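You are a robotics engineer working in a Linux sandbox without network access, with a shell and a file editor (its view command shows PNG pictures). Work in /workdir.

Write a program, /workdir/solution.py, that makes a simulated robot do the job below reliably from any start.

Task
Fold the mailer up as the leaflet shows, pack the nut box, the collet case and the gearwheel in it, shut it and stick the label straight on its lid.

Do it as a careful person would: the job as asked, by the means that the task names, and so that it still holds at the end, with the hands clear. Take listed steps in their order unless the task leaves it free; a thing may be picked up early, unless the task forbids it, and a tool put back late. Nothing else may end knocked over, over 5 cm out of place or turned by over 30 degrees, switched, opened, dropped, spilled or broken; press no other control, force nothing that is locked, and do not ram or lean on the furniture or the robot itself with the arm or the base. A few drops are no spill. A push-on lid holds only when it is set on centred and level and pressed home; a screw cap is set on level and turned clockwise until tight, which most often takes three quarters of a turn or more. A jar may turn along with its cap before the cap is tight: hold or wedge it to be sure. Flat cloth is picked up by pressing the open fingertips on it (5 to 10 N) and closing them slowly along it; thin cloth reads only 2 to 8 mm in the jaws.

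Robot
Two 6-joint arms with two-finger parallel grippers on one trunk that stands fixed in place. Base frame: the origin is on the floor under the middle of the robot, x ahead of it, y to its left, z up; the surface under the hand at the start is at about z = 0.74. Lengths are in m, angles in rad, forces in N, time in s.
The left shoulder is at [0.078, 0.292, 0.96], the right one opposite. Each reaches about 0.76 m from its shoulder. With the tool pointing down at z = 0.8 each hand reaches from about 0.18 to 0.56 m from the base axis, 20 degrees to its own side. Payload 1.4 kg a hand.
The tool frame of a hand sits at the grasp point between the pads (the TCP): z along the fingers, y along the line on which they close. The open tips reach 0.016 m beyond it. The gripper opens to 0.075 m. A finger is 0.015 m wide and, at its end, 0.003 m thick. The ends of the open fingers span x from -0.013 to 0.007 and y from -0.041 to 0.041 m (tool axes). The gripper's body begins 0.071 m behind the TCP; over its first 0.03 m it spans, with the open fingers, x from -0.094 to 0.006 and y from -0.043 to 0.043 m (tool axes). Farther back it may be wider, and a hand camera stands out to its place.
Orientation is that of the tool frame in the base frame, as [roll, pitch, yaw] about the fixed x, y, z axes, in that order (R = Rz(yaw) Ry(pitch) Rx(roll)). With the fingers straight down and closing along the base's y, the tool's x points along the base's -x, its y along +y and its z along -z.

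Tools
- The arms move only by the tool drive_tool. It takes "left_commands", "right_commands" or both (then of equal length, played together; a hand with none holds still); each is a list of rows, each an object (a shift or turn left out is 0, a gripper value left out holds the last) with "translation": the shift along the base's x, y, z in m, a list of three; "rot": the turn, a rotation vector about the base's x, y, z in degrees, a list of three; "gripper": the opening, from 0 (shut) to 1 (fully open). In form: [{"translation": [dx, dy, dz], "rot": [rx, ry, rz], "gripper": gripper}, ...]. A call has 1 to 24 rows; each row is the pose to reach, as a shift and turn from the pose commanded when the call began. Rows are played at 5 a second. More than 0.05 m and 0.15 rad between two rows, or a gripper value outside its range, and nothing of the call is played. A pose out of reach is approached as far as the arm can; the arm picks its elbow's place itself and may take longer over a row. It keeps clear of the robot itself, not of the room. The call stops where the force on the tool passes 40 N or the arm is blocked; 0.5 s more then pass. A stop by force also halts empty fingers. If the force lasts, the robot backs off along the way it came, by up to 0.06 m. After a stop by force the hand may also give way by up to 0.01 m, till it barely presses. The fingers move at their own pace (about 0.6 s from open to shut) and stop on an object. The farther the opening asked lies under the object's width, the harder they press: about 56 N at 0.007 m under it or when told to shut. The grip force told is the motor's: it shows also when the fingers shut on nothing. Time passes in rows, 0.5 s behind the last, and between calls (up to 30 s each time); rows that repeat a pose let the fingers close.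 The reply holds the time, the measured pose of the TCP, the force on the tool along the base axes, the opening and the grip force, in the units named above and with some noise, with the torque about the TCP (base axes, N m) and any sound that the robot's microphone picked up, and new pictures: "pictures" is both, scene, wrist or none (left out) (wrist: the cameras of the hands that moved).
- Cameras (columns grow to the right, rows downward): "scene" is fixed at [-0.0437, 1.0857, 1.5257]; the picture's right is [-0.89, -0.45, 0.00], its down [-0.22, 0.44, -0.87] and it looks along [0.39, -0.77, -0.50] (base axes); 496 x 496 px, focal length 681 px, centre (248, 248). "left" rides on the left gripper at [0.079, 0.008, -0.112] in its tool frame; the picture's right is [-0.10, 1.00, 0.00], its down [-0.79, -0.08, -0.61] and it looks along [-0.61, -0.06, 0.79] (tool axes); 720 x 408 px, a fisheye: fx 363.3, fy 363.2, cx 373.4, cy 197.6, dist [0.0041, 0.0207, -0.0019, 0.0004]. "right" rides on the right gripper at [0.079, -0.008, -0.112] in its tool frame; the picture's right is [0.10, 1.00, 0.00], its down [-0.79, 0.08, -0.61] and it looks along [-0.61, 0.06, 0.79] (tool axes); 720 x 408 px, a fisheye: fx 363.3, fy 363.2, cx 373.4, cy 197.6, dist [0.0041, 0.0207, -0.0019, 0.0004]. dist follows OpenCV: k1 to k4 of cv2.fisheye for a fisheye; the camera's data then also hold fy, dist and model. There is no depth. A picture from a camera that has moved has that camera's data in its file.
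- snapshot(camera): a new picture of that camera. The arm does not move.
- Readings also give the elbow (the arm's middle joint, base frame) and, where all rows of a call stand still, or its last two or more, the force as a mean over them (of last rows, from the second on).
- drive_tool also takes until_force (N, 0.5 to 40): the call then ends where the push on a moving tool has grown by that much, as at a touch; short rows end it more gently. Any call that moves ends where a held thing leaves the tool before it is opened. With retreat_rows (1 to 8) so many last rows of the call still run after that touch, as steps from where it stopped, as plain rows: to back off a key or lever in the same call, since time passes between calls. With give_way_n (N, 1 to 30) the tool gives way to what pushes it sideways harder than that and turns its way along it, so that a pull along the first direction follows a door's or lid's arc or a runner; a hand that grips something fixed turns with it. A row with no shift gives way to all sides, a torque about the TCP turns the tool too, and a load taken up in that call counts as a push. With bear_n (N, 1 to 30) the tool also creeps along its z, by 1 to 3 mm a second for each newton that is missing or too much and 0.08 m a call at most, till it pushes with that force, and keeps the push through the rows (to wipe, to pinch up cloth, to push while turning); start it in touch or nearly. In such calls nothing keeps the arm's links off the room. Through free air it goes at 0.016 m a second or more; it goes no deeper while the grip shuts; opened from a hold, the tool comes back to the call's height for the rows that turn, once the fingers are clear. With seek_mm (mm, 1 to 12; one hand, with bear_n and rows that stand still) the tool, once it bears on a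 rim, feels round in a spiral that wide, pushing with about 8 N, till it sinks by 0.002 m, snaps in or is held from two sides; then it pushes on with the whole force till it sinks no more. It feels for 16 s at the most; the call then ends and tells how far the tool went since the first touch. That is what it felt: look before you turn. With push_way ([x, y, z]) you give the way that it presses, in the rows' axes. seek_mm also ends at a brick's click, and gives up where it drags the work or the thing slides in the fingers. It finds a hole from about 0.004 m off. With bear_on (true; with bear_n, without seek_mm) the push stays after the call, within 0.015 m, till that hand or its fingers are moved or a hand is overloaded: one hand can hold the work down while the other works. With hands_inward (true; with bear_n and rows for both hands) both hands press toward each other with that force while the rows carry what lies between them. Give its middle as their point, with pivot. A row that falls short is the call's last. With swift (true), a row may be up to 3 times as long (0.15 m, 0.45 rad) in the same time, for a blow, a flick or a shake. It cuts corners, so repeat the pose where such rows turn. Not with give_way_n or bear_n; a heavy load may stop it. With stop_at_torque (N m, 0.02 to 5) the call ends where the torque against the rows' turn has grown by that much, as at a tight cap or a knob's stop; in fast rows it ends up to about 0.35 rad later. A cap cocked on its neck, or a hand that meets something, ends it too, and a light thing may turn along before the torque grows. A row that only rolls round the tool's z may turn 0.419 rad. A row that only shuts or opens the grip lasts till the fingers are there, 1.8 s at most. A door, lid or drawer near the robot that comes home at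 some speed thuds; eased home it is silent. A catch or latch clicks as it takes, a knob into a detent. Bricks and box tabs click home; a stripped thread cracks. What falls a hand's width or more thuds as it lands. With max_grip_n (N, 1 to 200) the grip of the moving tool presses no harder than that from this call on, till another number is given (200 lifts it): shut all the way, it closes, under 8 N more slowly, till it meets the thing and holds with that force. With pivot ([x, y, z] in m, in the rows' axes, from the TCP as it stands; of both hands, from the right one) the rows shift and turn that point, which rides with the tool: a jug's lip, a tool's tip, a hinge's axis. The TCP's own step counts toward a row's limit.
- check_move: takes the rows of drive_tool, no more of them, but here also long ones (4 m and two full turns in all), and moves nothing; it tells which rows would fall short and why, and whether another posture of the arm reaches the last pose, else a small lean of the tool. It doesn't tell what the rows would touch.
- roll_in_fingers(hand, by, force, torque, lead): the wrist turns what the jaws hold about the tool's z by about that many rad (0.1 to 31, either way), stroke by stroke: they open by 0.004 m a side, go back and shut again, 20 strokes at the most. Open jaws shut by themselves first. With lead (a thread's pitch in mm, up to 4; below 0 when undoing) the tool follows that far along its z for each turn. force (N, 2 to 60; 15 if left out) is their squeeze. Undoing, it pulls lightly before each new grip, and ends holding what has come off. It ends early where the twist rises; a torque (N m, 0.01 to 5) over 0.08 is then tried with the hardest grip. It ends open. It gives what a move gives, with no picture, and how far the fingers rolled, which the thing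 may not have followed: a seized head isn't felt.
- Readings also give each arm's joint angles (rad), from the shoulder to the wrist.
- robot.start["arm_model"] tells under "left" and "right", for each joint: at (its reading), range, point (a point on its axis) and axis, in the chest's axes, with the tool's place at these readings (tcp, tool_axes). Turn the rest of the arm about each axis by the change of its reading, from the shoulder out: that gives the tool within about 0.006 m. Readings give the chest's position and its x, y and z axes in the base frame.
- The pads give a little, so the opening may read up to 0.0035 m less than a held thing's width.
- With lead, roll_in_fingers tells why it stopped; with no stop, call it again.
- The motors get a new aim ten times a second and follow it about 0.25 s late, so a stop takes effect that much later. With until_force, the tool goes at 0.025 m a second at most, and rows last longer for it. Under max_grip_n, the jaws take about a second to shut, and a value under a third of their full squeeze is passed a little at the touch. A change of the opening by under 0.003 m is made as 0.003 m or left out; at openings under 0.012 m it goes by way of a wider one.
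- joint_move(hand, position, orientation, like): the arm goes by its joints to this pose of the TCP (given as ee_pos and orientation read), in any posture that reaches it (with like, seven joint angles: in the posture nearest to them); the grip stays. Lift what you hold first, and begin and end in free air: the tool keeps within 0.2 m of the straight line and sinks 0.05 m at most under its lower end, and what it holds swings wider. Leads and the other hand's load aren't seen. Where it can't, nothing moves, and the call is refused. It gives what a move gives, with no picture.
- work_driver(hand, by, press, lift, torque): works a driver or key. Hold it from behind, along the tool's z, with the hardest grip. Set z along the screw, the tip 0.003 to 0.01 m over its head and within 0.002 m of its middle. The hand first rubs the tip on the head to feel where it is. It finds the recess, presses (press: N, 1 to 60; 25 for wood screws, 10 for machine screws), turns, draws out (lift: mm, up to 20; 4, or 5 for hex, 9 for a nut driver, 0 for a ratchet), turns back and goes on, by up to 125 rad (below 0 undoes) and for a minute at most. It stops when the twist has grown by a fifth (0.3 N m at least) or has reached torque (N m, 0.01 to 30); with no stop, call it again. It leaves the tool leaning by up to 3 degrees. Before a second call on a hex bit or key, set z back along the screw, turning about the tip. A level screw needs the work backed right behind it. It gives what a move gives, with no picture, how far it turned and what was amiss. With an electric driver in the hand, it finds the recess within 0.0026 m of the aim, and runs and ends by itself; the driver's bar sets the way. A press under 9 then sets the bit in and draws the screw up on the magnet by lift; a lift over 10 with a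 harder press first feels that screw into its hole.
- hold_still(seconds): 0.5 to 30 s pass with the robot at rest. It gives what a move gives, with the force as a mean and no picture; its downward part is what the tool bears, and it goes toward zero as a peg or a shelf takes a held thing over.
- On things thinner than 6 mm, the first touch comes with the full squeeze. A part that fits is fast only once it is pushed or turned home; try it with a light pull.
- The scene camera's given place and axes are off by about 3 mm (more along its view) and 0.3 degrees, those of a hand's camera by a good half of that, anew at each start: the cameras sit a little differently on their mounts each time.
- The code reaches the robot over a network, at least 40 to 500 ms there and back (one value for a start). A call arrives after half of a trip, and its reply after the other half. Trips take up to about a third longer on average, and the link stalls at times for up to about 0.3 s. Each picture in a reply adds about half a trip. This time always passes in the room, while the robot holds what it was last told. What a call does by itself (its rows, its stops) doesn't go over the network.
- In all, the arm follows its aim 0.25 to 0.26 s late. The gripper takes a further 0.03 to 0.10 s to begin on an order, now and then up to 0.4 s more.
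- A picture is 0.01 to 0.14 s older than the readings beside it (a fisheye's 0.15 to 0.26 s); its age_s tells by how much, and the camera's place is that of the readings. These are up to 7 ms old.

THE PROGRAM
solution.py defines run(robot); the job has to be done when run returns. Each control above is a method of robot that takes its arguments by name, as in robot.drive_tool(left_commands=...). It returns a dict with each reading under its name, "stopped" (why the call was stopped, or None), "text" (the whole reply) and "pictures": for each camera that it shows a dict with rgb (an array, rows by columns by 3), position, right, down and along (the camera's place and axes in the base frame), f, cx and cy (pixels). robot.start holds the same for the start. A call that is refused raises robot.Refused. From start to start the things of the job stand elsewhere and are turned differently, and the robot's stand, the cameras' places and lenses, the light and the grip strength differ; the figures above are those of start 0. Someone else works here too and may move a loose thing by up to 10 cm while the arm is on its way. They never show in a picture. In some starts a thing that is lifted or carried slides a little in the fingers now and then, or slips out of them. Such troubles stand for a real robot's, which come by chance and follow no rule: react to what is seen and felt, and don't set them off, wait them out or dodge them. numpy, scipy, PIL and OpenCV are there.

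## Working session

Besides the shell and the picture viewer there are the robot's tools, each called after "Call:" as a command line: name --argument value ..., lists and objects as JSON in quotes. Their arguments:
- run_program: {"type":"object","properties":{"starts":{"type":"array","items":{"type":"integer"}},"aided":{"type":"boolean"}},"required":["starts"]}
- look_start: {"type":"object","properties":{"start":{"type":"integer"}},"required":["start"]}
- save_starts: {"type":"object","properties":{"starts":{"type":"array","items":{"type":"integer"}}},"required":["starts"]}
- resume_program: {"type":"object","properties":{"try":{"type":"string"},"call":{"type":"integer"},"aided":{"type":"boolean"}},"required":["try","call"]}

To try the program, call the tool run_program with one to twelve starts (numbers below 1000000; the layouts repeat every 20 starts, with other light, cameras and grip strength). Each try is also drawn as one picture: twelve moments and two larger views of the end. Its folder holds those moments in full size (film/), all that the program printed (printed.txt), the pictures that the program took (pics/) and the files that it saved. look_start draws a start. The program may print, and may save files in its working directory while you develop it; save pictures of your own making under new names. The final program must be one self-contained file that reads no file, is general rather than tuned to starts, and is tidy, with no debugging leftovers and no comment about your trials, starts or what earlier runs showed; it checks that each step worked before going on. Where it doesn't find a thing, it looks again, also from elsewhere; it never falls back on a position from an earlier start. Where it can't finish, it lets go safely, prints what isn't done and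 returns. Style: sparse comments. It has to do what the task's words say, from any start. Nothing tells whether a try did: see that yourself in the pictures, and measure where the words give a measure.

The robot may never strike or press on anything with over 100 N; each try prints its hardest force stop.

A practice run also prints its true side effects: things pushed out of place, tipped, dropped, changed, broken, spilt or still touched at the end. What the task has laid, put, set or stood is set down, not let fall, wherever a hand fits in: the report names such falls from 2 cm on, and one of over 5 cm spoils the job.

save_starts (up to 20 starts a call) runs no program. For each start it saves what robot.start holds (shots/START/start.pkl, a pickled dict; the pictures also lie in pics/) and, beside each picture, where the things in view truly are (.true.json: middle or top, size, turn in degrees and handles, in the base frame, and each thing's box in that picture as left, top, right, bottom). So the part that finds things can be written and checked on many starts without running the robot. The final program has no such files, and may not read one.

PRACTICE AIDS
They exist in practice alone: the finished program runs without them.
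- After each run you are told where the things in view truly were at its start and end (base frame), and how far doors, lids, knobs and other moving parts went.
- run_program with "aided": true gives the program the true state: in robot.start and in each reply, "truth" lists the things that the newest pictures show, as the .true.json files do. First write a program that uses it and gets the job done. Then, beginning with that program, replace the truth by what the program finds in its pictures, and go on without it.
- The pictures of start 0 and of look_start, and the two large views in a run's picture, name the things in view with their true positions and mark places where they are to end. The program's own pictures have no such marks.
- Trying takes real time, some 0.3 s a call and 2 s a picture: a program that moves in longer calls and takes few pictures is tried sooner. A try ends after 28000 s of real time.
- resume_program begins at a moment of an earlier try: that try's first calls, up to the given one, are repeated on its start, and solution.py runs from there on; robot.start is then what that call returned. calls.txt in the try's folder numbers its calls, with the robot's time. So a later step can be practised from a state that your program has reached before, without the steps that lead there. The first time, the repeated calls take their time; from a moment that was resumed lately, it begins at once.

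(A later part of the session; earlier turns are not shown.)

```bash
cd /workdir/dev; cat base1.py ops.py
```

```text
import json,pickle,time,re
from scipy.optimize import least_squares
np.set_printoptions(suppress=True,precision=4,linewidth=200)
KP=np.array([80,80,80,10,10,10.])
TIP=np.array([-0.003,0,0.016])
HANDS=('left','right')
def aim(tip,yaw=0,pitch=0,roll=0,spin=0,off=TIP):
    R=rz(yaw)@ry(-pitch)@rx(roll)@rz(spin)@DOWN
    return pose(np.asarray(tip,float)-R@off+[0,0,0.009*abs(R[2,0])+0.002*abs(R[2,1])],R)
def lerp(A,B,u): return pose(A[:3,3]+(B[:3,3]-A[:3,3])*u,rotv(logr(B[:3,:3]@A[:3,:3].T)*u)@A[:3,:3])
def steps(A,B,step,turn): return max(1,math.ceil(max(np.linalg.norm(B[:3,3]-A[:3,3])/step,np.linalg.norm(logr(B[:3,:3]@A[:3,:3].T))/turn)-1e-6))
class Bot:
    def __init__(s,robot):
        s.r=robot; s.last=robot.start
        s.ch={h:Chain(ARM[h],np.array([0,0,0.96])) for h in HANDS}
        s.cmd={h:s.read(h) for h in HANDS}
        s.dq={h:np.zeros(6) for h in HANDS}; s.mount={h:np.eye(4) for h in HANDS}
        s.goal=dict(s.cmd); s.f={h:np.zeros(3) for h in HANDS}; s.at={h:TIP for h in HANDS}; s.twist={h:np.zeros(3) for h in HANDS}; s.heard=[]; s.log=[]; s.n=0; s.calls=[]
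    def q(s,h,r=None): return np.array((r or s.last)[h+'_joint angles'])[J]
    def read(s,h,r=None):
        r=r or s.last
        return pose(r[h+'_ee_pos'],Rot.from_euler('xyz',r[h+'_orientation']).as_matrix())
    def true(s,h,r=None):
        q=s.q(h,r); return s.ch[h].fk(q+s.dq[h])@inv(s.ch[h].fk(q))@s.read(h,r)
    def tip(s,h): T=s.true(h); return T[:3,3]+T[:3,:3]@TIP-[0,0,0.009*abs(T[2,0])+0.002*abs(T[2,1])]
    def cam(s,h,r):
        if h=='scene': return cam_pose(r['pictures'][h])
        return s.true(h,r)@inv(s.read(h,r))@cam_pose(r['pictures'][h])@s.mount[h]
    def tocmd(s,h,G,q,f):
        q,e=s.ch[h].ik(G,q)
        if e>8e-3: raise RuntimeError(f'unreachable {h} {G[:3,3]} {e:.3f} {q}')
        if e>2e-3: print('  marginal',h,G[:3,3],round(e,4))
        T,Jm=s.ch[h].jac(q)
        bend=Jm.T@np.r_[f,np.cross(T[:3,:3]@s.at[h],f)+s.twist[h]]/KP
        return s.ch[h].fk(q-s.dq[h]+bend)@inv(T)@G,q
    def go(s,left=None,right=None,gl=None,gr=None,step=0.03,turn=0.12,hold=0,**kw):
        G={'left':left,'right':right}; g={'left':gl,'right':gr}
        hs=[h for h in G if G[h] is not None or g[h] is not None]
        W={h:[s.goal[h]]+([s.goal[h]] if G[h] is None else G[h] if isinstance(G[h],list) else [G[h]]) for h in hs}
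        m=max(len(w) for w in W.values()); P={h:[] for h in hs}
        for h in hs: W[h]+=[W[h][-1]]*(m-len(W[h]))
        for i in range(m-1):
            n=max(1,max(int(math.ceil(max(np.linalg.norm(W[h][i+1][:3,3]-W[h][i][:3,3])/step,np.linalg.norm(logr(W[h][i+1][:3,:3]@W[h][i][:3,:3].T))/turn)-1e-6)) for h in hs))
            for h in hs: P[h]+=[lerp(W[h][i],W[h][i+1],k/n) for k in range(1,n+1)]
        for h in hs: P[h]+=[P[h][-1]]*hold
        return s.path(P,g,**kw)
    def path(s,P,g={},pictures=None,fl=None,fr=None,ramp=None,**kw):
        n=len(next(iter(P.values()))); f0=dict(s.f); f1={h:s.f[h] if f is None else np.array(f,float) for h,f in zip(HANDS,(fl,fr))}; ramp=ramp or n
        rows=[]; q={h:s.q(h) for h in P}; prev=dict(s.cmd)
        for k in range(n):
            T={}
            for h in P:
                s.f[h]=f1[h][min(k,len(f1[h])-1)] if f1[h].ndim==2 else f0[h]+(f1[h]-f0[h])*min(1,(k+1)/ramp)
                T[h],q[h]=s.tocmd(h,P[h][k],q[h],s.f[h]); s.goal[h]=P[h][k]
            m=max(steps(prev[h],T[h],0.045,0.14) for h in P)
            rows+=[{h:(lerp(prev[h],T[h],i/m),None if g.get(h) is None else float(g[h] if np.isscalar(g[h]) else g[h][min(k,len(g[h])-1)])) for h in P} for i in range(1,m+1)]; prev=T
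        tries=0
        while rows:
            a={}; part=rows[:24]; hs=list(part[0])
            for h in hs:
                A=s.cmd[h]; a[h+'_commands']=[]
                for r in part:
                    T,o=r[h]; row={'translation':(T[:3,3]-A[:3,3]).tolist(),'rot':np.degrees(logr(T[:3,:3]@A[:3,:3].T)).tolist()}
                    if o is not None: row['gripper']=o
                    a[h+'_commands'].append(row)
                s.cmd[h]=T
            if pictures and len(rows)<=24: a['pictures']=pictures
            s.last=s.r.drive_tool(**a,**kw); s.n+=1; why=s.last['stopped']
            extra=[l for l in s.last['text'].split('\n') if l.split(':')[0] not in s.r.start and 'mean force' not in l and 'allow a turn' not in l and 'stops so far' not in l]
            s.calls.append((a,kw,{k:v for k,v in s.last.items() if k!='pictures'},dict(s.cmd)))
            s.heard+=[l for l in extra if l.startswith('heard')]
            if extra: print('  TEXT',s.n,[e[:130] for e in extra])
            short=[h for h in hs if any(l.startswith(h+' hand') for l in extra)]
            if why and 'left the tool' in why and tries<4:
                tries+=1; rows=rows[int(re.findall(r'\d+',why)[0])-1:]; idle={h:(s.cmd[h],None) for h in HANDS}
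                s.cmd={h:s.read(h) for h in HANDS}; rows=[dict(idle,**r) for r in rows]
                m=max(steps(s.cmd[h],rows[0][h][0],0.02,0.07) for h in HANDS)
                rows=[{h:(lerp(s.cmd[h],rows[0][h][0],i/m),rows[0][h][1]) for h in HANDS} for i in range(1,m)]+rows
                continue
            if why or short:
                for h in(HANDS if why else short): s.cmd[h]=s.read(h); s.goal[h]=s.true(h); s.f[h]=np.zeros(3)
                break
            rows=rows[24:]
        if pictures: s.keep(s.last)
        return s.last
    def sync(s,h):
        T=s.cmd[h]; s.last=s.r.joint_move(hand=h,position=T[:3,3].tolist(),orientation=Rot.from_matrix(T[:3,:3]).as_euler('xyz').tolist(),like=s.last[h+'_joint angles']); s.n+=1
    def push(s,h):
        q=s.ch[h].ik(s.read(h),s.q(h))[0]; tau=KP*(s.ch[h].ik(s.cmd[h],q)[0]-q); T,Jm=s.ch[h].jac(q)
        A=(Jm[:3]+np.cross(Jm[3:].T,T[:3,:3]@s.at[h]).T).T; w=1/np.array([.3,.3,.3,.06,.06,.06])
        return np.linalg.lstsq(A*w[:,None],tau*w,rcond=None)[0]
    def keep(s,r):
        s.log.append({'truth':r.get('truth'),'T':{h:s.true(h) for h in HANDS},'pics':{c:dict(p,C=s.cam(c,r)) for c,p in r['pictures'].items()},'r':{k:v for k,v in r.items() if k!='pictures'}})
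    def snap(s,c):
        r=s.r.snapshot(camera=c); s.n+=1; s.last=dict(s.last,**r); s.keep(s.last); return s.last
    def state(s):
        return dict(cmd=s.cmd,dq=s.dq,mount=s.mount,goal=s.goal,f=s.f,twist=s.twist,n=s.n)
    def tell(s,tag,h=None,F=np.eye(4),cam=None):
        if cam: s.snap(cam)
        o=f'{tag} n={s.n}'
        for k in([h] if h else []):
            o+=f" tip {np.round(1e3*(inv(F)@np.r_[s.tip(k),1])[:3],1)} lag {np.round(1e3*F[:3,:3].T@(s.goal[k][:3,3]-s.true(k)[:3,3]),1)} F {np.round(F[:3,:3].T@s.push(k),1)} op {s.last[k+'_opening']*1e3:.1f} g {s.last[k+'_gripper_force']} rot {np.round(np.degrees(F[:3,:3].T@logr(s.true(k)[:3,:3]@s.goal[k][:3,:3].T)),1)}"
        if cam:
            for t in s.last.get('truth',[]):
                if t['name']=='mailer': o+=f" | M {t['centre']} {t['yaw']} {t['tilt']}"
                if 'now' in t and abs(t['now'])>0.5: o+=f" | {''.join(w[0] for w in t['name'].split()[1:])} {t['now']:.0f}"
        print(o)
def true_frame(truth):
    m=[t for t in truth if t['name']=='mailer'][0]
    return pose([m['centre'][0],m['centre'][1],0.74],rz(m['yaw']+90))
def calibrate(b,F):
    c=F[:3,3]; D={h:[] for h in HANDS}; F2=F@pose([0,0,0.0025])
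    for h,o,sg in(('left','right',1),('right','left',-1)):
        b.go(**{o:pose([0.27,-sg*0.38,0.97],DOWN)})
        for dx,dy,z,yaw,p in[(-0.08,0.03,0.87,0,0),(-0.09,0.0,0.79,-30,20),(0,0.06,0.80,-80,15),(-0.03,0.12,0.84,-20,0)]:
            r=b.go(**{h:aim([c[0]+dx,c[1]+sg*dy,z],sg*yaw,p)},hold=2,pictures='wrist'); p=r['pictures'][h]
            C,res,ok,uv,Hs=fit_flat(p,cam_pose(p),F2); D[h].append((b.q(h),b.read(h),inv(b.read(h))@cam_pose(p),C))
        b.go(**{h:aim([c[0]-0.03,c[1]+sg*0.15,0.9])})
    def res(x):
        o=[x[24:26]/0.001,x[26:]/0.006]; E=F@pose([x[24],x[25],0],rotv([0,0,x[26]]))@inv(F)
        for i,h in enumerate(HANDS):
            y=x[12*i:12*i+12]; o+=[y[:6]/0.03,y[6:9]/0.0012,y[9:]/0.002]
            for q,T,M,C in D[h]:
                Tt=b.ch[h].fk(q+y[:6])@inv(b.ch[h].fk(q))@T; Tm=E@C@inv(M@pose(y[6:9],rotv(y[9:])))
                o+=[(Tm[:3,3]-Tt[:3,3])*1e3,np.degrees(logr(Tm[:3,:3]@Tt[:3,:3].T))*4]
        return np.concatenate(o)
    f=least_squares(res,np.zeros(27),x_scale=1e-2); x=f.x; print('cal cost',f.cost,x[24:])
    for i,h in enumerate(HANDS):
        y=x[12*i:12*i+12]; b.dq[h]=y[:6]; b.mount[h]=pose(y[6:9],rotv(y[9:])); b.goal[h]=b.true(h)
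    return F@pose([x[24],x[25],0],rotv([0,0,x[26]]))
def dump(b,name='log.pkl',**kw): pickle.dump(dict(log=b.log,calls=b.calls,state=b.state(),**kw),open(name,'wb'))

def restore(b,st):
    for k in set(st)&{'cmd','dq','mount','goal','f','twist'}: setattr(b,k,{h:np.array(st[k][h]) for h in HANDS})
    b.n=st['n']
def checkpoint(b,name,**kw):
    pickle.dump(dict(b.state(),**kw),open(f'cp_{name}.pkl','wb')); print('CHECKPOINT',name,b.n)
OTHER={'left':'right','right':'left'}; SIDE={'left':1,'right':-1}
NAMES={'front wall':'front','back wall':'back','lid':'lid','tuck flap':'flap'}
for _w,_n in(('left','L'),('right','R')):
    NAMES.update({f'{_w} front ear':'front ear'+_n,f'{_w} back ear':'back ear'+_n,f'{_w} outer wall':'outer'+_n,f'{_w} wall top':'top'+_n,f'{_w} inner wall':'inner'+_n,f'{_w} lid wing':'wing'+_n})
def sin(a): return math.sin(math.radians(a))
def cos(a): return math.cos(math.radians(a))
class Job:
    quiet=()
    def __init__(s,b,F,folds=None): s.b=b; s.F=F; s.folds=dict(folds or {})
    def A(s,x,y,z,*a,**k): return s.F@aim(np.array([x,y,z])/1e3,*a,**k)
    def V(s,*v): return s.F[:3,:3]@v
    def P(s,h,p,R,t):
        s.b.at[h]=np.array(t)/1e3; return s.F@pose((np.array(p,float)-R@t)/1e3,R)
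    def go(s,h,G=None,g=None,f=None,**kw):
        a={h:G,'g'+h[0]:None if g is None else (np.array(g)/75).clip(0,1)}
        if np.ndim(a['g'+h[0]])==0 and g is not None: a['g'+h[0]]=float(a['g'+h[0]])
        if f is not None: a['f'+h[0]]=np.array(f,float)@s.F[:3,:3].T
        return s.b.go(**a,**kw)
    def lag(s,h): b=s.b; return 1e3*s.F[:3,:3].T@(apply(b.goal[h],b.at[h])-apply(b.true(h),b.at[h]))
    def op(s,h): return s.b.last[h+'_opening']*1e3
    def grip(s,h): return s.b.last[h+'_gripper_force']
    def wait(s,t): s.b.last=dict(s.b.last,**s.b.r.hold_still(seconds=t)); s.b.n+=1; s.b.heard+=[l for l in s.b.last['text'].split('\n') if l.startswith('heard')]
    def look(s,cam,move=True):
        s.b.snap(cam); seen={}; m=''
        for t in s.b.last['truth']:
            if t['name']=='mailer':
                m=f"M {t['centre']} {t['yaw']+90:.0f} {t['tilt']}"
                if move: s.F=pose([t['centre'][0],t['centre'][1],0.74],rz(t['yaw']+90))
            elif t['name'][7:] in NAMES and 'now' in t: seen[NAMES[t['name'][7:]]]=t['now']
        s.folds.update(seen)
        return m+' '+' '.join(f"{k.replace('front ear','fe').replace('back ear','be')} {v:.0f}" for k,v in sorted(seen.items()) if abs(v)>1.5 and (k not in s.quiet or abs(v-89)>9))
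    def see(s,tag,h,cam=None,move=False):
        b=s.b; p=1e3*apply(inv(s.F),apply(b.true(h),b.at[h])); g=1e3*apply(inv(s.F),apply(b.goal[h],b.at[h])); f=s.F[:3,:3].T@b.push(h)
        n=lambda v,k:','.join(f'{x:.{k}f}' for x in v)
        print(f'{tag} n{b.n} p {n(p,0)} lag {n(g-p,0)} F {n(f,1)} op {s.op(h):.1f} g {s.grip(h)}','' if cam is False else '| '+s.look(cam or h,move))
    def save(s,name): checkpoint(s.b,name,F=s.F,folds=s.folds,at=s.b.at)
    def press(s,h,x,y,az,pitch,force=22,spin=0):
        s.b.at[h]=TIP; s.held=np.array([x,y]); G=lambda z,d=0:pose(-d*s.A(x,y,z,az,pitch,0,spin)[:3,2])@s.A(x,y,z,az,pitch,0,spin)
        s.go(h,[G(50,0.06),G(10)],0,hold=1,max_grip_n=30)
        T,Jm=s.b.ch[h].jac(s.b.q(h)); force=min(force,4.0/np.abs(Jm[2,3:]+np.cross(Jm[3:,3:].T,T[:3,:3]@TIP)[:,2]).max())
        for k in range(3):
            s.go(h,G(3),f=(0,0,-4),hold=2); s.go(h,G(3),f=(0,0,-force),hold=5,ramp=5)
            s.see(f'hold {s.b.last[h+"_wrist_force"]}',h,False)
            if not s.b.last['stopped']: break
            force*=0.8
    def release(s,h):
        b=s.b; s.go(h,f=(0,0,0),G=b.goal[h],hold=2); s.go(h,pose([0,0,0.047]-0.06*b.goal[h][:3,2])@b.goal[h])
    def arc(s,h,W,T,A,f,tol=0.002,tries=4,most=8,gain=150):
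        b=s.b
        for k in range(tries):
            s.go(h,[W(a) for a in A],f=[f*T(a) for a in A],hold=2); A=A[-1:]
            lag=(apply(b.goal[h],b.at[h])-apply(b.true(h),b.at[h]))@s.V(*T(A[0]))
            f=min(f+max(lag,-0.005)*gain,most); print(f'   arc lag {lag*1e3:.1f} f {f:.1f}')
            if lag<tol: break
        return f
    def pad(s,h,hinge,az,sg,op,pitch):
        Z=rz(az); u=lambda a:Z@[cos(a),0,sin(a)]
        def P(a,r,lean,dz=0,dy=0):
            R=Z@ry(-lean)@rz(sg*90)@ry(-pitch)@DOWN
            return s.P(h,np.r_[hinge,dz]+r*u(a)+Z@[0,dy,0],R,np.array([4 if pitch>0 else -3,np.sign((Z.T@R[:,1])[0])*op/2,16]))
        def aimed(f,a,r):
            d=Z.T@(np.r_[s.held-hinge,0]-r*u(a)); return f+Z[:,1]*(Z[:,0]@f)*d[1]/d[0]
        return u,P,aimed
    def carry(s,h,hinge,az,sg,length,top,lean=lambda a:-8,pitch=0,side=0,op=40,push=7,wait=8,stops=()):
        u,P,aimed=s.pad(h,hinge,az,sg,op,pitch); l0=lean(0)
        force=lambda a:aimed(-push*u(a)+(0.5+a/60)*u(a+90),a,length)
        s.go(h,P(0,length+8,l0,50,side),op,f=(0,0,0),hold=2,max_grip_n=40); s.go(h,P(0,length+8,l0,5,side),hold=1)
        s.go(h,P(0,length+7,l0,0,side),f=(0,0,-4),hold=2)
        s.go(h,[P(0,length+3,l0),P(0,length,l0)],f=aimed(-push*u(0),0,length)+[0,0,-4],hold=3,step=0.005); s.see('contact',h,False)
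        s.go(h,P(1,length,l0),f=aimed(-push*u(0),0,length),hold=1); A=[2,3.5,5,6.5,8]+list(range(11,top+1,3)); i=0
        for e in list(stops)+[top]:
            B=[a for a in A[i:] if a<=e]; i+=len(B)
            s.go(h,[P(a,length,lean(a)) for a in B],f=[force(a) for a in B],hold=1); s.see(f' {B[-1]}',h); a=B[-1]
            if s.grip(h)<0.4 and a<60: print('SLIPPED'); break
        s.wait(wait)
        s.go(h,P(a,length,lean(a)),f=(0,0,0),hold=1)
        s.go(h,[P(x,length+4+2*k,lean(x)) for k,x in enumerate(np.linspace(a,a*0.6,5))])
        s.go(h,pose(-0.05*s.b.goal[h][:3,2])@s.b.goal[h],hold=1); s.see('rest',h,move=True)
    def seat(s,h,hinge,az,sg,length,a0,top,pitch=0,op=40,lean=-8):
        u,P,aimed=s.pad(h,hinge,az,sg,op,pitch)
        W=lambda a:P(a,length,lean,1.5-13) if a<85 else P(a,length-14,lean,1.5)
        s.go(h,[P(a0-10,length+10,lean,50),P(a0-10,length+10,lean,-min(12,(length+10)*sin(a0-10)-3))],op,hold=1,max_grip_n=40)
        s.go(h,W(a0),f=aimed(-(3*cos(a0)+2)*u(0),a0,length),hold=1)
        A=np.arange(a0+5,min(top,80)+1,5.)
        s.go(h,[W(a) for a in A],f=[aimed(-(3*cos(a)+2.5)*u(0),a,length) for a in A],hold=1); s.see('seat',h)
        return W,lambda a:u(a+90)
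def resume(robot):
    b=Bot(robot); restore(b,CP); b.at=CP.get('at',b.at); return b,Job(b,CP['F'],CP.get('folds'))
def flick(s,h,hinge,az,sg,length,top,pitch=0,side=0,op=20,push=8,wait=4,lean=-5):
    u,P,aimed=s.pad(h,hinge,az,sg,op,pitch)
    force=lambda a:aimed(-push*u(a)+(2+a/60)*u(a+90),a,length)
    s.go(h,P(0,length+8,lean,50,side),op,f=(0,0,0),hold=2,max_grip_n=40); s.go(h,P(0,length+8,lean,5,side),hold=1)
    s.go(h,P(0,length+7,lean,0,side),f=(0,0,-5),hold=2)
    s.go(h,[P(0,length+3,lean),P(0,length,lean)],f=aimed(-push*u(0),0,length)+[0,0,-5],hold=3,step=0.005); s.see('contact',h,False)
    A=[0,3,7]+list(range(12,top+1,6))
    s.go(h,[P(a,length,lean) for a in A],f=[force(a) for a in A],hold=1); s.see('top',h); a=A[-1]
    s.wait(wait); s.see('held',h,False)
    s.go(h,P(a,length,lean),f=(0,0,0),hold=1)
    s.go(h,[P(x,length+4+k,lean,0,side*k/4) for k,x in enumerate(np.linspace(a,a*0.4,5))],hold=1); s.see('rest',h,move=True)
def hook(s,h,hinge,az,sg,length,a0,top,op=30):
    u,P,aimed=s.pad(h,hinge,az,sg,op,0); lean=lambda a:max(-8,a-52)
    def W(a,r=length,d=10,dy=0): G=P(a,r,lean(a),0,dy); return pose(d/1e3*G[:3,2])@G
    s.go(h,W(a0,length+7,min(10,length*sin(a0)-1),-8),op,hold=2)
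    force=lambda a:aimed(-(2*cos(a)+2.5)*u(lean(a)),a,length)
    s.go(h,W(a0,d=min(10,length*sin(a0))),f=force(a0),hold=2); s.see('seat',h)
    for A in(np.arange(a0+5,50,5.),np.arange(50,top+1,5.)):
        s.go(h,[W(a) for a in A],f=[force(a) for a in A],hold=1); s.see(f' {A[-1]:.0f}',h)
    s.wait(8)
    s.go(h,[W(a,length+2) for a in np.linspace(top,top*0.55,4)],f=[(0,0,0)],hold=1); s.go(h,W(top*0.45,length+5,5,-3),hold=1); s.see('rest',h)
    s.go(h,W(top*0.45,length+5,-15,-3)); s.go(h,pose(s.V(-0.05,-0.04,0.04))@s.b.goal[h],hold=1); s.see('off',h,move=True)
```

```bash
cd /workdir/dev; cat ops2.py ops3.py
```

```text
class Edge:
    """Poses that put a point of the outer pad on the free edge of a panel."""
    def __init__(s,j,h,hinge,az,length,pitch,op=40):
        s.j=j; s.h=h; s.hinge=np.array(hinge,float); s.Z=rz(az); s.length=length; s.pitch=pitch; s.op=op
        s.sg=-1 if az%360 in(90,180) else 1; s.off=np.zeros(3)
    def u(s,a): return s.Z@[cos(a),0,sin(a)]
    def at(s,a,lean,depth=0,out=0,up=0,op=None):
        R=s.Z@ry(lean)@rz(s.sg*90)@ry(-s.pitch)@DOWN; op=s.op if op is None else op
        t=np.array([(4 if s.pitch>0 else -3)-depth/3,np.sign((s.Z.T@R[:,1])[0])*op/2,16-depth])
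        return s.j.P(s.h,np.r_[s.hinge,up]+s.length*s.u(a)+out*s.u(0)+s.off,R,t)
    def zero(s,*axes):
        d=-s.j.lag(s.h)
        for v in axes: s.off=s.off+v*np.clip(v@d,-7,7)
        print('   off',np.round(s.off,1))
    def force(s,a,push,lift=0):
        f=-push*s.u(a)+lift*s.u(a+90)
        if s.j.held is None: return f
        d=s.Z.T@(np.r_[s.j.held-s.hinge,0]-s.length*s.u(a)); return f+s.Z[:,1]*(s.Z[:,0]@f)*d[1]/d[0]
    def pry(s,top=45,lean=12,push=7):
        j,h=s.j,s.h; down=np.array([0,0,-6])
        j.go(h,s.at(0,lean,0,8,50),s.op,f=(0,0,0),hold=2,max_grip_n=40); j.go(h,s.at(0,lean,0,8,5),hold=1)
        j.go(h,s.at(0,lean,0,7),f=down,hold=2)
        j.go(h,[s.at(0,lean,0,3),s.at(0,lean)],f=s.force(0,push)+down,hold=3,step=0.005); j.see('contact',h,False)
        A=[0,1,3,6]+list(range(10,top+1,5))
        j.go(h,[s.at(a,lean) for a in A],f=[s.force(a,push,1+a/40) for a in A],hold=1); ok=j.grip(h)>0.6; j.see('top',h)
        if ok: j.wait(2)
        j.go(h,s.at(top,lean),f=(0,0,0),hold=1)
        j.go(h,[s.at(a,lean,0,2+3*k) for k,a in enumerate(np.linspace(top,top*0.5,5))],hold=1); j.see('rest',h,move=True)
        return ok
    def seat(s,a0,top,lean=12,push=3):
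        j,h=s.j,s.h; s.depth=d=float(np.clip(s.length*sin(a0)-3,2,22))
        j.go(h,[s.at(a0,lean,d,14,d+5),s.at(a0,lean,d,14,1)],s.op,f=(0,0,0),hold=1,max_grip_n=40)
        j.go(h,s.at(a0,lean,d,0,1),f=s.force(0,push+2*cos(a0)),hold=2)
        A=np.linspace(a0,top,int((top-a0)/5)+2)[1:]
        j.go(h,[s.at(a,lean,d,0,1) for a in A],f=[s.force(a/2,push*cos(a)+2.5,1) for a in A],hold=1); j.see('seat',h)
    def grab(s,a0,lean=12,force=25):
        j,h=s.j,s.h; a=90-lean; s.seat(a0,a,lean)
        O=np.linspace(s.op,6,6)
        j.go(h,[s.at(a,lean,s.depth,0,1,o) for o in O],O,f=(0,0,0),hold=1)
        j.go(h,g=0,hold=5,max_grip_n=force); j.see('grab',h)
        return j.op(h)>1.2
Job.held=None
def hinge_turn(j,h,key,a0,A):
    G=j.b.goal[h]; T=lambda a:frames(j.F,dict(j.folds,**{key:a}))[key]; L=inv(T(a0))@G
    return [T(a)@L for a in A]
class Grip:
    """A pinch on the faces of a panel: fingertips at xy, pointing along az (both on the flat blank)."""
    def __init__(s,j,h,key,xy,az,flip=None):
        s.j=j; s.h=h; s.key=key; d=np.array([cos(az),sin(az),0]); best=[]
        for f in([flip] if flip else(1,-1)):
            y=np.array([0,0,f*1.]); R=np.c_[np.cross(y,d),y,d]; s.L=pose(np.r_[xy,1.5]/1e3-R@TIP,R)
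            q,e=j.b.ch[h].ik(s.at(),j.b.q(h)); best.append((e*100+abs(q[5])*0.1,f,s.L))
        s.L=min(best)[2]
    def at(s,back=0,**folds): return frames(s.j.F,dict(s.j.folds,**folds))[s.key]@s.L@pose([0,0,-back/1e3])
    def take(s,op=40,force=30,back=45):
        j,h=s.j,s.h; j.b.at[h]=TIP
        j.go(h,s.at(back),op,f=(0,0,0),hold=1,max_grip_n=force); j.go(h,s.at(),hold=2); j.go(h,g=0,hold=5); j.see('take',h)
        return j.op(h)>1.2
    def fold(s,key,A,**kw): return s.j.go(s.h,[s.at(**{key:a}) for a in A],**kw)
def drop(j,h,op=40,back=60):
    j.go(h,j.b.goal[h],f=(0,0,0)); j.go(h,g=op,hold=3); j.go(h,j.b.goal[h]@pose([0,0,-back/1e3]))
def front_wall(j):
    b=j.b; h='right'
    j.press('left',25,70,-90,38)
    Edge(j,h,(-51.5,-25),180,65,8).pry()
    e=Edge(j,h,(-51.5,-48),180,65,26,op=60); e.seat(max(j.folds.get('front',0),7),78,lean=8)
    e.length=50; W=lambda a:e.at(a,8); T=lambda a:e.u(a+90)
    f=j.arc(h,W,T,[90,110,120,132,140,147],4,0.001,5,12,700); j.see(f'f {f:.1f}',h); j.wait(8)
    j.go(h,[W(a) for a in(110,85,68)],f=(0,0,0),hold=2,ramp=1)
    j.go(h,e.at(68,8,0,0,70),hold=1); j.see('rest',h,move=True)
    j.release('left')
def wing_lift(j):
    b=j.b; h='right'
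    j.go(h,j.A(100,-160,130,0,15),30)
    j.press('left',150,10,-70,32)
    e=Edge(j,h,(178,-72.5),-90,55.5,14); e.pry(35)
    a0=max(j.folds.get('wingR',0),6); d=55.5*sin(a0)+1.5
    j.go(h,e.at(a0,12,d,10),40,f=(0,0,-3),hold=1,max_grip_n=7)
    j.go(h,e.at(a0,12,d),f=e.force(0,5)+[0,0,-2],hold=2)
    K=[(a,np.interp(a,[20,55],[12,35]),np.interp(a,[a0,30,55],[d,d,20])) for a in np.linspace(a0,55,9)[1:]]
    j.go(h,[e.at(a,l,d) for a,l,d in K],f=[e.force(a/2,np.interp(a,[10,40],[5,2]),0.7) for a,_,_ in K],hold=1); j.see('seat',h)
    O=np.linspace(40,6,4); j.go(h,[e.at(55,35,20,0,1,o) for o in O],O,f=[(0,0,0)],hold=1); j.go(h,g=0,hold=4); j.see('grab',h); assert j.op(h)>1
    j.release('left'); j.press('left',-3,45,-90,35,18)
    def W(a,w,d):
        z=np.array([-sin(d),cos(d),0]); y=np.array([0,0,1.]); R=np.c_[np.cross(y,z),y,z]; b.at[h]=np.array([-0.003,0,0.008])
        return frames(j.F,{'back':a,'wingR':w})['wingR']@pose(np.array([0.177,-0.116,0.0015])-R@b.at[h],R)
    T=lambda a:np.array([-sin(a),0,cos(a)])
    L=lambda a:W(a,np.interp(a,[0,55,88],[55,42,8]),np.interp(a,[0,88],[-14,44]))
    for A in([2,5,8,12,16,20,25,30],np.arange(35,66,5.),np.arange(68,89,4.)):
        j.go(h,[L(a) for a in A],f=[(1+a/100)*T(a) for a in A],hold=1); j.see(f' {A[-1]}',h)
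    j.go(h,W(88,-3,44),hold=2,max_grip_n=20); j.see(' flat',h); j.wait(5)
    j.go(h,[W(80,-3,44),W(72,0,44),W(66,3,42)],f=[(0,0,0)],hold=1)
    j.go(h,g=60,hold=2); j.go(h,pose(-0.05*b.goal[h][:3,2])@b.goal[h],hold=1); j.see('rest',h,move=True)
    j.release('left')
def hook(j):
    b=j.b; h='right'; a=j.folds['back']; y=5
    j.press('left',0,188,-90,38,20)
    def P(r,t,yaw,p,d=0): return j.P(h,(51.5+r*cos(t),y,1.5+r*sin(t)),rz(yaw)@ry(-p)@DOWN,np.array([4,0,16.-d]))
    T=lambda a:np.array([-sin(a),0,cos(a)])
    j.go(h,[P(245,a+20,20,30),P(245,a+5,20,30)],0,max_grip_n=20); j.go(h,P(240,a,20,np.interp(a,[40,75],[34,22]),28),hold=1)
    A=np.linspace(a,100,9); W=[P(222-(t-a)/20,t,20-(t-a)/4,np.interp(t,[40,75,100],[32,20,4]),28) for t in A]
    j.go(h,W,f=[0.9*T(t)-np.interp(t,[50,80],[1,0])*np.array([cos(t),0,sin(t)]) for t in A],step=0.03,hold=1); j.see(' up',h,'scene')
    Ws=[(192,110),(150,108),(105,112),(97,125),(75,122),(57,120)]
    j.go(h,[P(r,t,0,0) for r,t in Ws],f=1.8*T(120),ramp=3,step=0.012,hold=1)
    f=j.arc(h,lambda t:P(55,t,0,0),T,[125,130,136,142],4,0.001,5,12,700); j.see(f' f {f:.1f}',h,'scene')
    j.wait(8)
    j.go(h,[P(58,115,0,0),P(65,95,0,0),P(90,80,0,0),P(130,70,0,5),P(190,66,0,15),P(250,68,10,25)],f=[(0,0,0)],step=0.02,hold=1); j.see('rest',h,'scene')
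def tilt(yaw,az,p,sg=-1):
    yaw,az=-sg*yaw,-sg*az
    return rotv(np.radians(p)*np.array([sin(az),-cos(az),0]))@rz(yaw)@DOWN
_z=np.arange(16,-45,-2.); _x=np.interp(-_z,[-16,0,20,44],[-9,-22,-42,-75]); _t=np.interp(-_z,[-16,0,20,44],[3,6,10,17])
SHUT=np.array([(x0+(4-x0)*u,s*t,z) for z,x0,t in zip(_z,_x,_t) for u in np.linspace(0,1,7) for s in(1,-1)])/1e3
def touch(j,h,key,xy,R,gap=0,inside=False,**folds):
    """The shut fingers, turned by R, resting against the panel's outer (or inner) face with their tip over xy."""
    T=frames(np.eye(4),dict(j.folds,**folds))[key]; poly=PANELS[key][3][:,:2].astype(np.float32); s=-1 if inside else 1
    G=pose(apply(T,[xy[0]/1e3,xy[1]/1e3,0.003*inside])-R@TIP,R); P=apply(inv(T)@G,SHUT)
    k=max((i for i,p in enumerate(P) if cv2.pointPolygonTest(poly,(float(p[0]),float(p[1])),False)>0),key=lambda i:s*P[i,2])
    G[:3,3]-=T[:3,2]*(P[k,2]-0.003*inside+s*gap/1e3); j.b.at[h]=TIP
    return j.F@G,s*T[:3,2]
def ear(j,h,end,top=143):
    sg=SIDE[h]; key=end+' ear'+'RL'[sg>0]; ex=1 if end=='back' else -1; a0=j.folds[end]
    if end=='front': R=lambda w:tilt(np.interp(w,[0,60],[115,92]),87,45,sg)
    else: R=lambda w:tilt(*[np.interp(w,[-8,20,50,90,120,143],v) for v in([45,28,2,-35,-42,-60],[90,80,70,55,56,50],[38,50,52,52,53,48])],sg)
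    W=lambda w,gap=0:touch(j,h,key,(ex*(51.5+np.interp(w,[45,130],[13,17 if ex<0 else 25])),sg*119),R(w),gap,**{key:w,end:np.interp(w,[0,35],[a0,90])})
    w0=j.folds.get(key,0); G=W(w0,10)[0]; j.go(h,[pose(-0.05*G[:3,2]+[0,0,0.02])@G,G],0,f=(0,0,0),hold=1,max_grip_n=20); j.see('by',h)
    for A in([w0,10,20,30],[45,60],[75,90],[105,120,130,top]):
        j.go(h,[W(w)[0] for w in A],f=[W(w)[1]*(0.7+w/150) for w in A],step=0.01,hold=1); j.see(f' {A[-1]}',h,'scene')
    j.wait(7); j.see('held',h)
    j.go(h,[W(w)[0] for w in(120,100,80,68)]+[W(64,4)[0]],f=[(0,0,0)],step=0.02)
    G=j.b.goal[h]; j.go(h,pose(-0.05*G[:3,2]+j.V(0,0,0.03))@G,hold=1); j.see('rest',h,move=True)
def inner_up(j,h):
    sg=SIDE[h]; n='RL'[sg>0]
    e=Edge(j,h,(-33,sg*151.7),sg*90,66.4,10)
    if j.folds.get('inner'+n,0)<12: e.pry()
    e.seat(max(j.folds.get('inner'+n,0)+j.folds.get('top'+n,0),8),90,lean=5); j.wait(4)
    j.go(h,[e.at(a,5,e.depth,2) for a in(75,60,48)]+[e.at(45,5,0,8,30)],f=(0,0,0),ramp=1); j.see('inner',h,move=True)
def side_folds(n,o,t):
    top=float(np.interp(t,[0,50,120,150,180],[0,4,25,50,90])); return {'outer'+n:o,'top'+n:top,'inner'+n:t-top}
def outer_up(j,h):
    sg=SIDE[h]; n='RL'[sg>0]; key='inner'+n; t0=j.folds[key]+j.folds.get('top'+n,0)
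    def W(o,t,d,back=0):
        T=frames(j.F,side_folds(n,o,t))[key]; z=np.array([sin(d),-sg*cos(d),0]); y=np.array([0,0,-sg*1.]); R=np.c_[np.cross(y,z),y,z]
        return T@pose(np.array([-0.012,sg*0.196,0.0015])-R@TIP,R)@pose([0,0,-back/1e3])
    j.b.at[h]=TIP; j.go(h,W(0,t0,12,40),30,f=(0,0,0),hold=1,max_grip_n=12); j.go(h,W(0,t0,12),hold=1); j.go(h,g=0,hold=5); j.see('take',h,False)
    K=[(0,t0+10),(5,70),(15,72),(30,65),(45,55),(60,43),(75,30),(88,20)]
    j.go(h,[W(o,t,np.interp(o,[0,45],[12,28])) for o,t in K],f=[(0,-sg*1.0*sin(o),1.0*cos(o)) for o,t in K],step=0.015,hold=1); j.see('up',h); j.wait(5)
    j.go(h,[W(75,28,28),W(60,35,28),W(52,38,28)],f=[(0,0,0)],step=0.02); j.go(h,g=30,hold=3); j.go(h,W(52,38,28,40),hold=1); j.see('rest',h)
def roll_over(j,h):
    sg=SIDE[h]; n='RL'[sg>0]; key='inner'+n; t0=j.folds[key]+j.folds.get('top'+n,0); o0=j.folds['outer'+n]
    R=lambda roll,p=33:rx(-sg*roll)@ry(-p)@DOWN
    W=lambda o,t,roll,gap=0:touch(j,h,key,(-5,sg*195),R(roll),gap,**side_folds(n,o,t))
    G=W(o0,t0,25,8)[0]; j.go(h,[pose([0,sg*0.01,0.04])@G,G],0,f=(0,0,0),hold=1,max_grip_n=30)
    K=[(o0+3,t0+10,25),(o0+8,65,20),(o0+12,85,15),(o0+12,105,10),(o0+12,168-o0-2,5)]
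    j.go(h,[W(*k)[0] for k in K],f=[W(*k)[1]*0.7 for k in K],step=0.015,hold=1); j.see('over',h); o,t=K[-1][:2]
    j.save('h')
    def S(o,t,roll=None,op=None):
        T=frames(np.eye(4),side_folds(n,o,t)); A=apply(T[key],[0.008,sg*0.197,0])*1e3; B=apply(T['outer'+n],[0.008,sg*0.131,0])*1e3; B[2]=min(B[2],A[2])
        if roll is None: roll=math.degrees(math.atan2(A[2]-B[2],abs(B[1]-A[1])))
        if op is None: op=np.linalg.norm(A-B)
        return j.P(h,A+[0,0,3*abs(cos(o+t))],R(roll),np.array([-3,-sg*op/2,16.])),op
    def do(K,tag,**kw):
        G=[S(*k) for k in K]; P=[];O=[]; A,a=j.b.goal[h],j.op(h)
        for B,c in G:
            m=max(steps(A,B,0.006,0.1),int(abs(c-a)/8)+1); P+=[lerp(A,B,i/m) for i in range(1,m+1)]; O+=list(np.linspace(a,c,m+1)[1:]); A,a=B,c
        j.go(h,P,O,hold=2,**kw); j.see(tag,h)
    do([(o,t,5,70),(o,t,37,70)],'open',f=(0,0,-0.7))
    do([(o,t),(75,105),(90,92)],'carry',f=(0,-sg*1.2,-0.5))
    do([(90,110),(90,130)],'down',f=(0,-sg*0.7,-1))
    do([(90,150)],'down',f=(0,0,-0.5))
    j.save('i')
    latch(j,h)
def latch(j,h):
    sg=SIDE[h]; W=lambda x,z,p=38:j.P(h,(x,sg*80.5,z),ry(-p)@DOWN,np.array([4,0,16.]))
    j.go(h,W(12,42,33),26,f=(0,0,0),hold=1,max_grip_n=15); j.see('a',h)
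    j.go(h,[W(20,26),W(24,16)],hold=2,step=0.005); j.see('b',h)
    j.go(h,g=0,hold=6); j.see('shut',h); print('     ',j.look('scene',False))
    j.go(h,g=14,hold=4); j.go(h,W(24,6),f=(0,0,-10),hold=4); j.see('press',h)
    j.go(h,g=0,hold=6); j.see('shut',h); print('     ',j.look('scene',False))
    j.go(h,g=30,hold=4); j.go(h,W(24,16),f=(0,0,0),hold=2); j.see('free',h)
def upright(j,h,end):
    sg=SIDE[h]; ex=1 if end=='back' else -1; R=tilt(45,90,50,sg) if ex>0 else tilt(100,87,40,sg)
    W=lambda a,gap=0,y=70:touch(j,h,end,(ex*(51.5+32),sg*y),R,gap,**{end:a}); a=j.folds[end]
    G=pose(j.V(0,sg*0.07,0.01))@W(a,12)[0]; j.go(h,[pose([0,0,0.07])@G,G,W(a,12)[0]],0,f=(0,0,0),hold=1); j.see('by',h,False)
    j.go(h,[W(a)[0],W(93)[0]],f=W(90)[1]*1.5,hold=3,step=0.006); j.see('up',h,'scene')
    j.go(h,[W(a,12)[0],G,pose([0,0,0.07])@G],f=[(0,0,0)],hold=1); j.see('rest',h,'scene')
def flatten(j,h):
    sg=SIDE[h]; key='inner'+'RL'[sg>0]; W=lambda a,gap=0:touch(j,h,key,(-20,sg*200),rx(sg*15)@ry(-10)@DOWN,gap,True,**{key:a})
    a=j.folds[key]; G=W(a,10)[0]; j.go(h,[pose([0,0,0.04])@G,G],0,f=(0,0,0),hold=1,max_grip_n=20)
    A=np.linspace(a,0,6); j.go(h,[W(a)[0] for a in A],f=[W(a)[1]*1 for a in A]); j.go(h,W(0)[0],f=(0,0,-4),hold=2); j.wait(4)
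    j.go(h,[W(10)[0],W(20,8)[0]],f=[(0,0,0)]); j.go(h,pose([0,0,0.07])@j.b.goal[h],hold=1); j.see('flat',h,move=True)
def sweep(j,h,hinge,az,length,a0,top,pitch,lean,deep=18,push=4,wait=6,back=0.62):
    """Shut fingers get under a panel's free edge and push it round."""
    e=Edge(j,h,hinge,az,length,pitch); d0=min(length*sin(a0)+1.5,deep)
    def W(a,out=0,up=0):
        l=lean(a); d=float(np.interp(a,[52,76],[d0,deep])); e.length=length
        if a>101-l: e.length=length-d; d=0
        return e.at(a,l,d,out,up,-6-0.38*d)
    F=lambda a:e.force(a/2,np.interp(a,[5,45,70],[push,1.5,0]),0)+e.u(a+90)*(0.7+a/200)+[0,0,np.interp(a,[a0,a0+8,70,90],[0,1.8,1.8,0])]
    down=np.array([0,0,-3.*(d0<deep)])
    j.go(h,[W(a0,14,45),W(a0,12,3)],0,f=(0,0,0),hold=1,max_grip_n=20); j.go(h,W(a0,10),f=down,hold=1)
    j.go(h,[W(a0,4),W(a0)],f=e.force(0,push)+down,hold=2,step=0.005); j.see('contact',h,False)
    A=[a0,a0+2,a0+5]+list(np.arange(a0+10,top-3,6))+[top]
    for B in([a for a in A if a<50],[a for a in A if a>=50]): j.go(h,[W(a) for a in B],f=[F(a) for a in B],hold=1); j.see(f' {B[-1]:.0f}',h)
    j.wait(wait)
    j.go(h,[W(a) for a in np.linspace(top,top*back-8,6)],f=[(0,0,0)]); a=top*back-8
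    j.go(h,[W(a,10,3),W(a,20,50)],hold=1); j.see('rest',h,move=True)
def crease(j,h):
    sg=SIDE[h]; n='RL'[sg>0]
    sweep(j,h,(-25,sg*151.7),sg*90,66.4,j.folds['inner'+n],170,21,lambda a:np.interp(a,[90,150],[25,10]))
def outer_push(j,h):
    sg=SIDE[h]; n='RL'[sg>0]
    sweep(j,h,(-28,sg*83.2),sg*90,72.5,3,92,21,lambda a:np.interp(a,[10,45],[25,33]),deep=22,push=6)
def straddle(j,h):
    sg=SIDE[h]; n='RL'[sg>0]; key='inner'+n; t=j.folds[key]+j.folds.get('top'+n,0); o=j.folds['outer'+n]
    R=lambda roll,p=33:rx(-sg*roll)@ry(-p)@DOWN
    def S(o,t,roll=None,op=None):
        T=frames(np.eye(4),side_folds(n,o,t)); A=apply(T[key],[0.008,sg*0.197,0])*1e3; B=apply(T['outer'+n],[0.008,sg*0.131,0])*1e3; B[2]=min(B[2],A[2])
        if roll is None: roll=math.degrees(math.atan2(A[2]-B[2],abs(B[1]-A[1])))
        if op is None: op=np.linalg.norm(A-B)
        return j.P(h,A+[0,0,3*abs(cos(o+t))],R(roll),np.array([-3,-sg*op/2,16.])),op
    def do(K,tag,**kw):
        G=[S(*k) for k in K]; P=[];O=[]; A,a=j.b.goal[h],j.op(h)
        for B,c in G:
            m=max(steps(A,B,0.006,0.1),int(abs(c-a)/8)+1); P+=[lerp(A,B,i/m) for i in range(1,m+1)]; O+=list(np.linspace(a,c,m+1)[1:]); A,a=B,c
        j.go(h,P,O,hold=2,**kw); j.see(tag,h)
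    G=S(o,t,37,72)[0]; j.go(h,[pose([0,0,0.02])@G@pose([0,0,-0.05]),G@pose([0,0,-0.012])],72,f=(0,0,0),hold=1,max_grip_n=20); j.see('by',h)
    do([(o,t,37,72),(o+5,t+2)],'on',f=(0,0,-0.5))
    do([(70,t),(90,t)],'carry',f=(0,-sg*1.2,-0.5))
    do([(90,130)],'down',f=(0,-sg*0.7,-1))
    do([(90,150)],'down',f=(0,0,-0.5))
    j.save('i')
    latch(j,h)
def follow(j,h,W,T,chunks,f,extra=lambda a:0,most=7,gain=0.15,tag=''):
    """Follow an arc in chunks; the push along it adapts to the lag."""
    b=j.b
    for A in chunks:
        for k in range(3):
            j.go(h,[W(a) for a in A],f=[f*T(a)+extra(a) for a in A],hold=1); A=A[-1:]
            lag=1e3*(apply(b.goal[h],b.at[h])-apply(b.true(h),b.at[h]))@j.V(*T(A[0]))
            f=float(np.clip(f+gain*lag,0.5,most)); j.see(f' {tag}{A[0]:.0f} lag {lag:.1f} f {f:.1f}',h,False)
            if lag<6: break
    return f
def outer_push(j,h):
    sg=SIDE[h]; n='RL'[sg>0]; e=Edge(j,h,(-28,sg*83.2),sg*90,72.5,21); T=lambda a:e.u(a+90)
    def W(a,d,l,out=0,up=0):
        e.length=72.5
        if a>103-l: e.length-=d; d=0
        return e.at(a,l,d,out,up,-6-0.38*d)
    for a0,top in((1,50),(None,92)):
        a0=a0 or j.folds['outer'+n]+1; d=min(72.5*sin(a0)+1.5,24); down=np.array([0,0,-3.*(d<24)]); L=lambda a:18 if top<70 else 25
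        l=L(0); out=5 if top<70 else 10; up=np.array([0,0,1.])
        j.go(h,[W(a0,d,l,out+4,45),W(a0,d,l,out,5)],0,f=(0,0,0),hold=1,max_grip_n=20)
        if d<24: j.go(h,W(a0,d,l,out),f=down,hold=1,step=0.001); e.zero(up)
        j.go(h,[W(a0,d,l,out-1),W(a0,d,l,2)],f=e.force(0,5 if top<70 else 3.5)+down*0.6,hold=2,step=0.0015); j.see('contact',h,False)
        if top<70: e.zero(e.u(0))
        A=[a0,a0+2,a0+5]+list(np.arange(a0+10,top-2,5))+[top]; C=[A[:5]]+[A[i:i+3] for i in range(5,len(A),3)]
        follow(j,h,lambda a:W(a,d,L(a)),T,C,2.2,lambda a:e.force(a,np.interp(a,[a0,45,65],[5,2,0])))
        j.see('top',h); j.wait(2 if top<70 else 6)
        a=top*0.62-14; j.go(h,[W(x,d,L(x)) for x in np.linspace(top,a,6)],f=[(0,0,0)])
        j.go(h,[W(a,d,L(a),10,3),W(a,d,25,20,50)],hold=1); j.folds['outer'+n]=0; j.see('rest',h,move=True)
```

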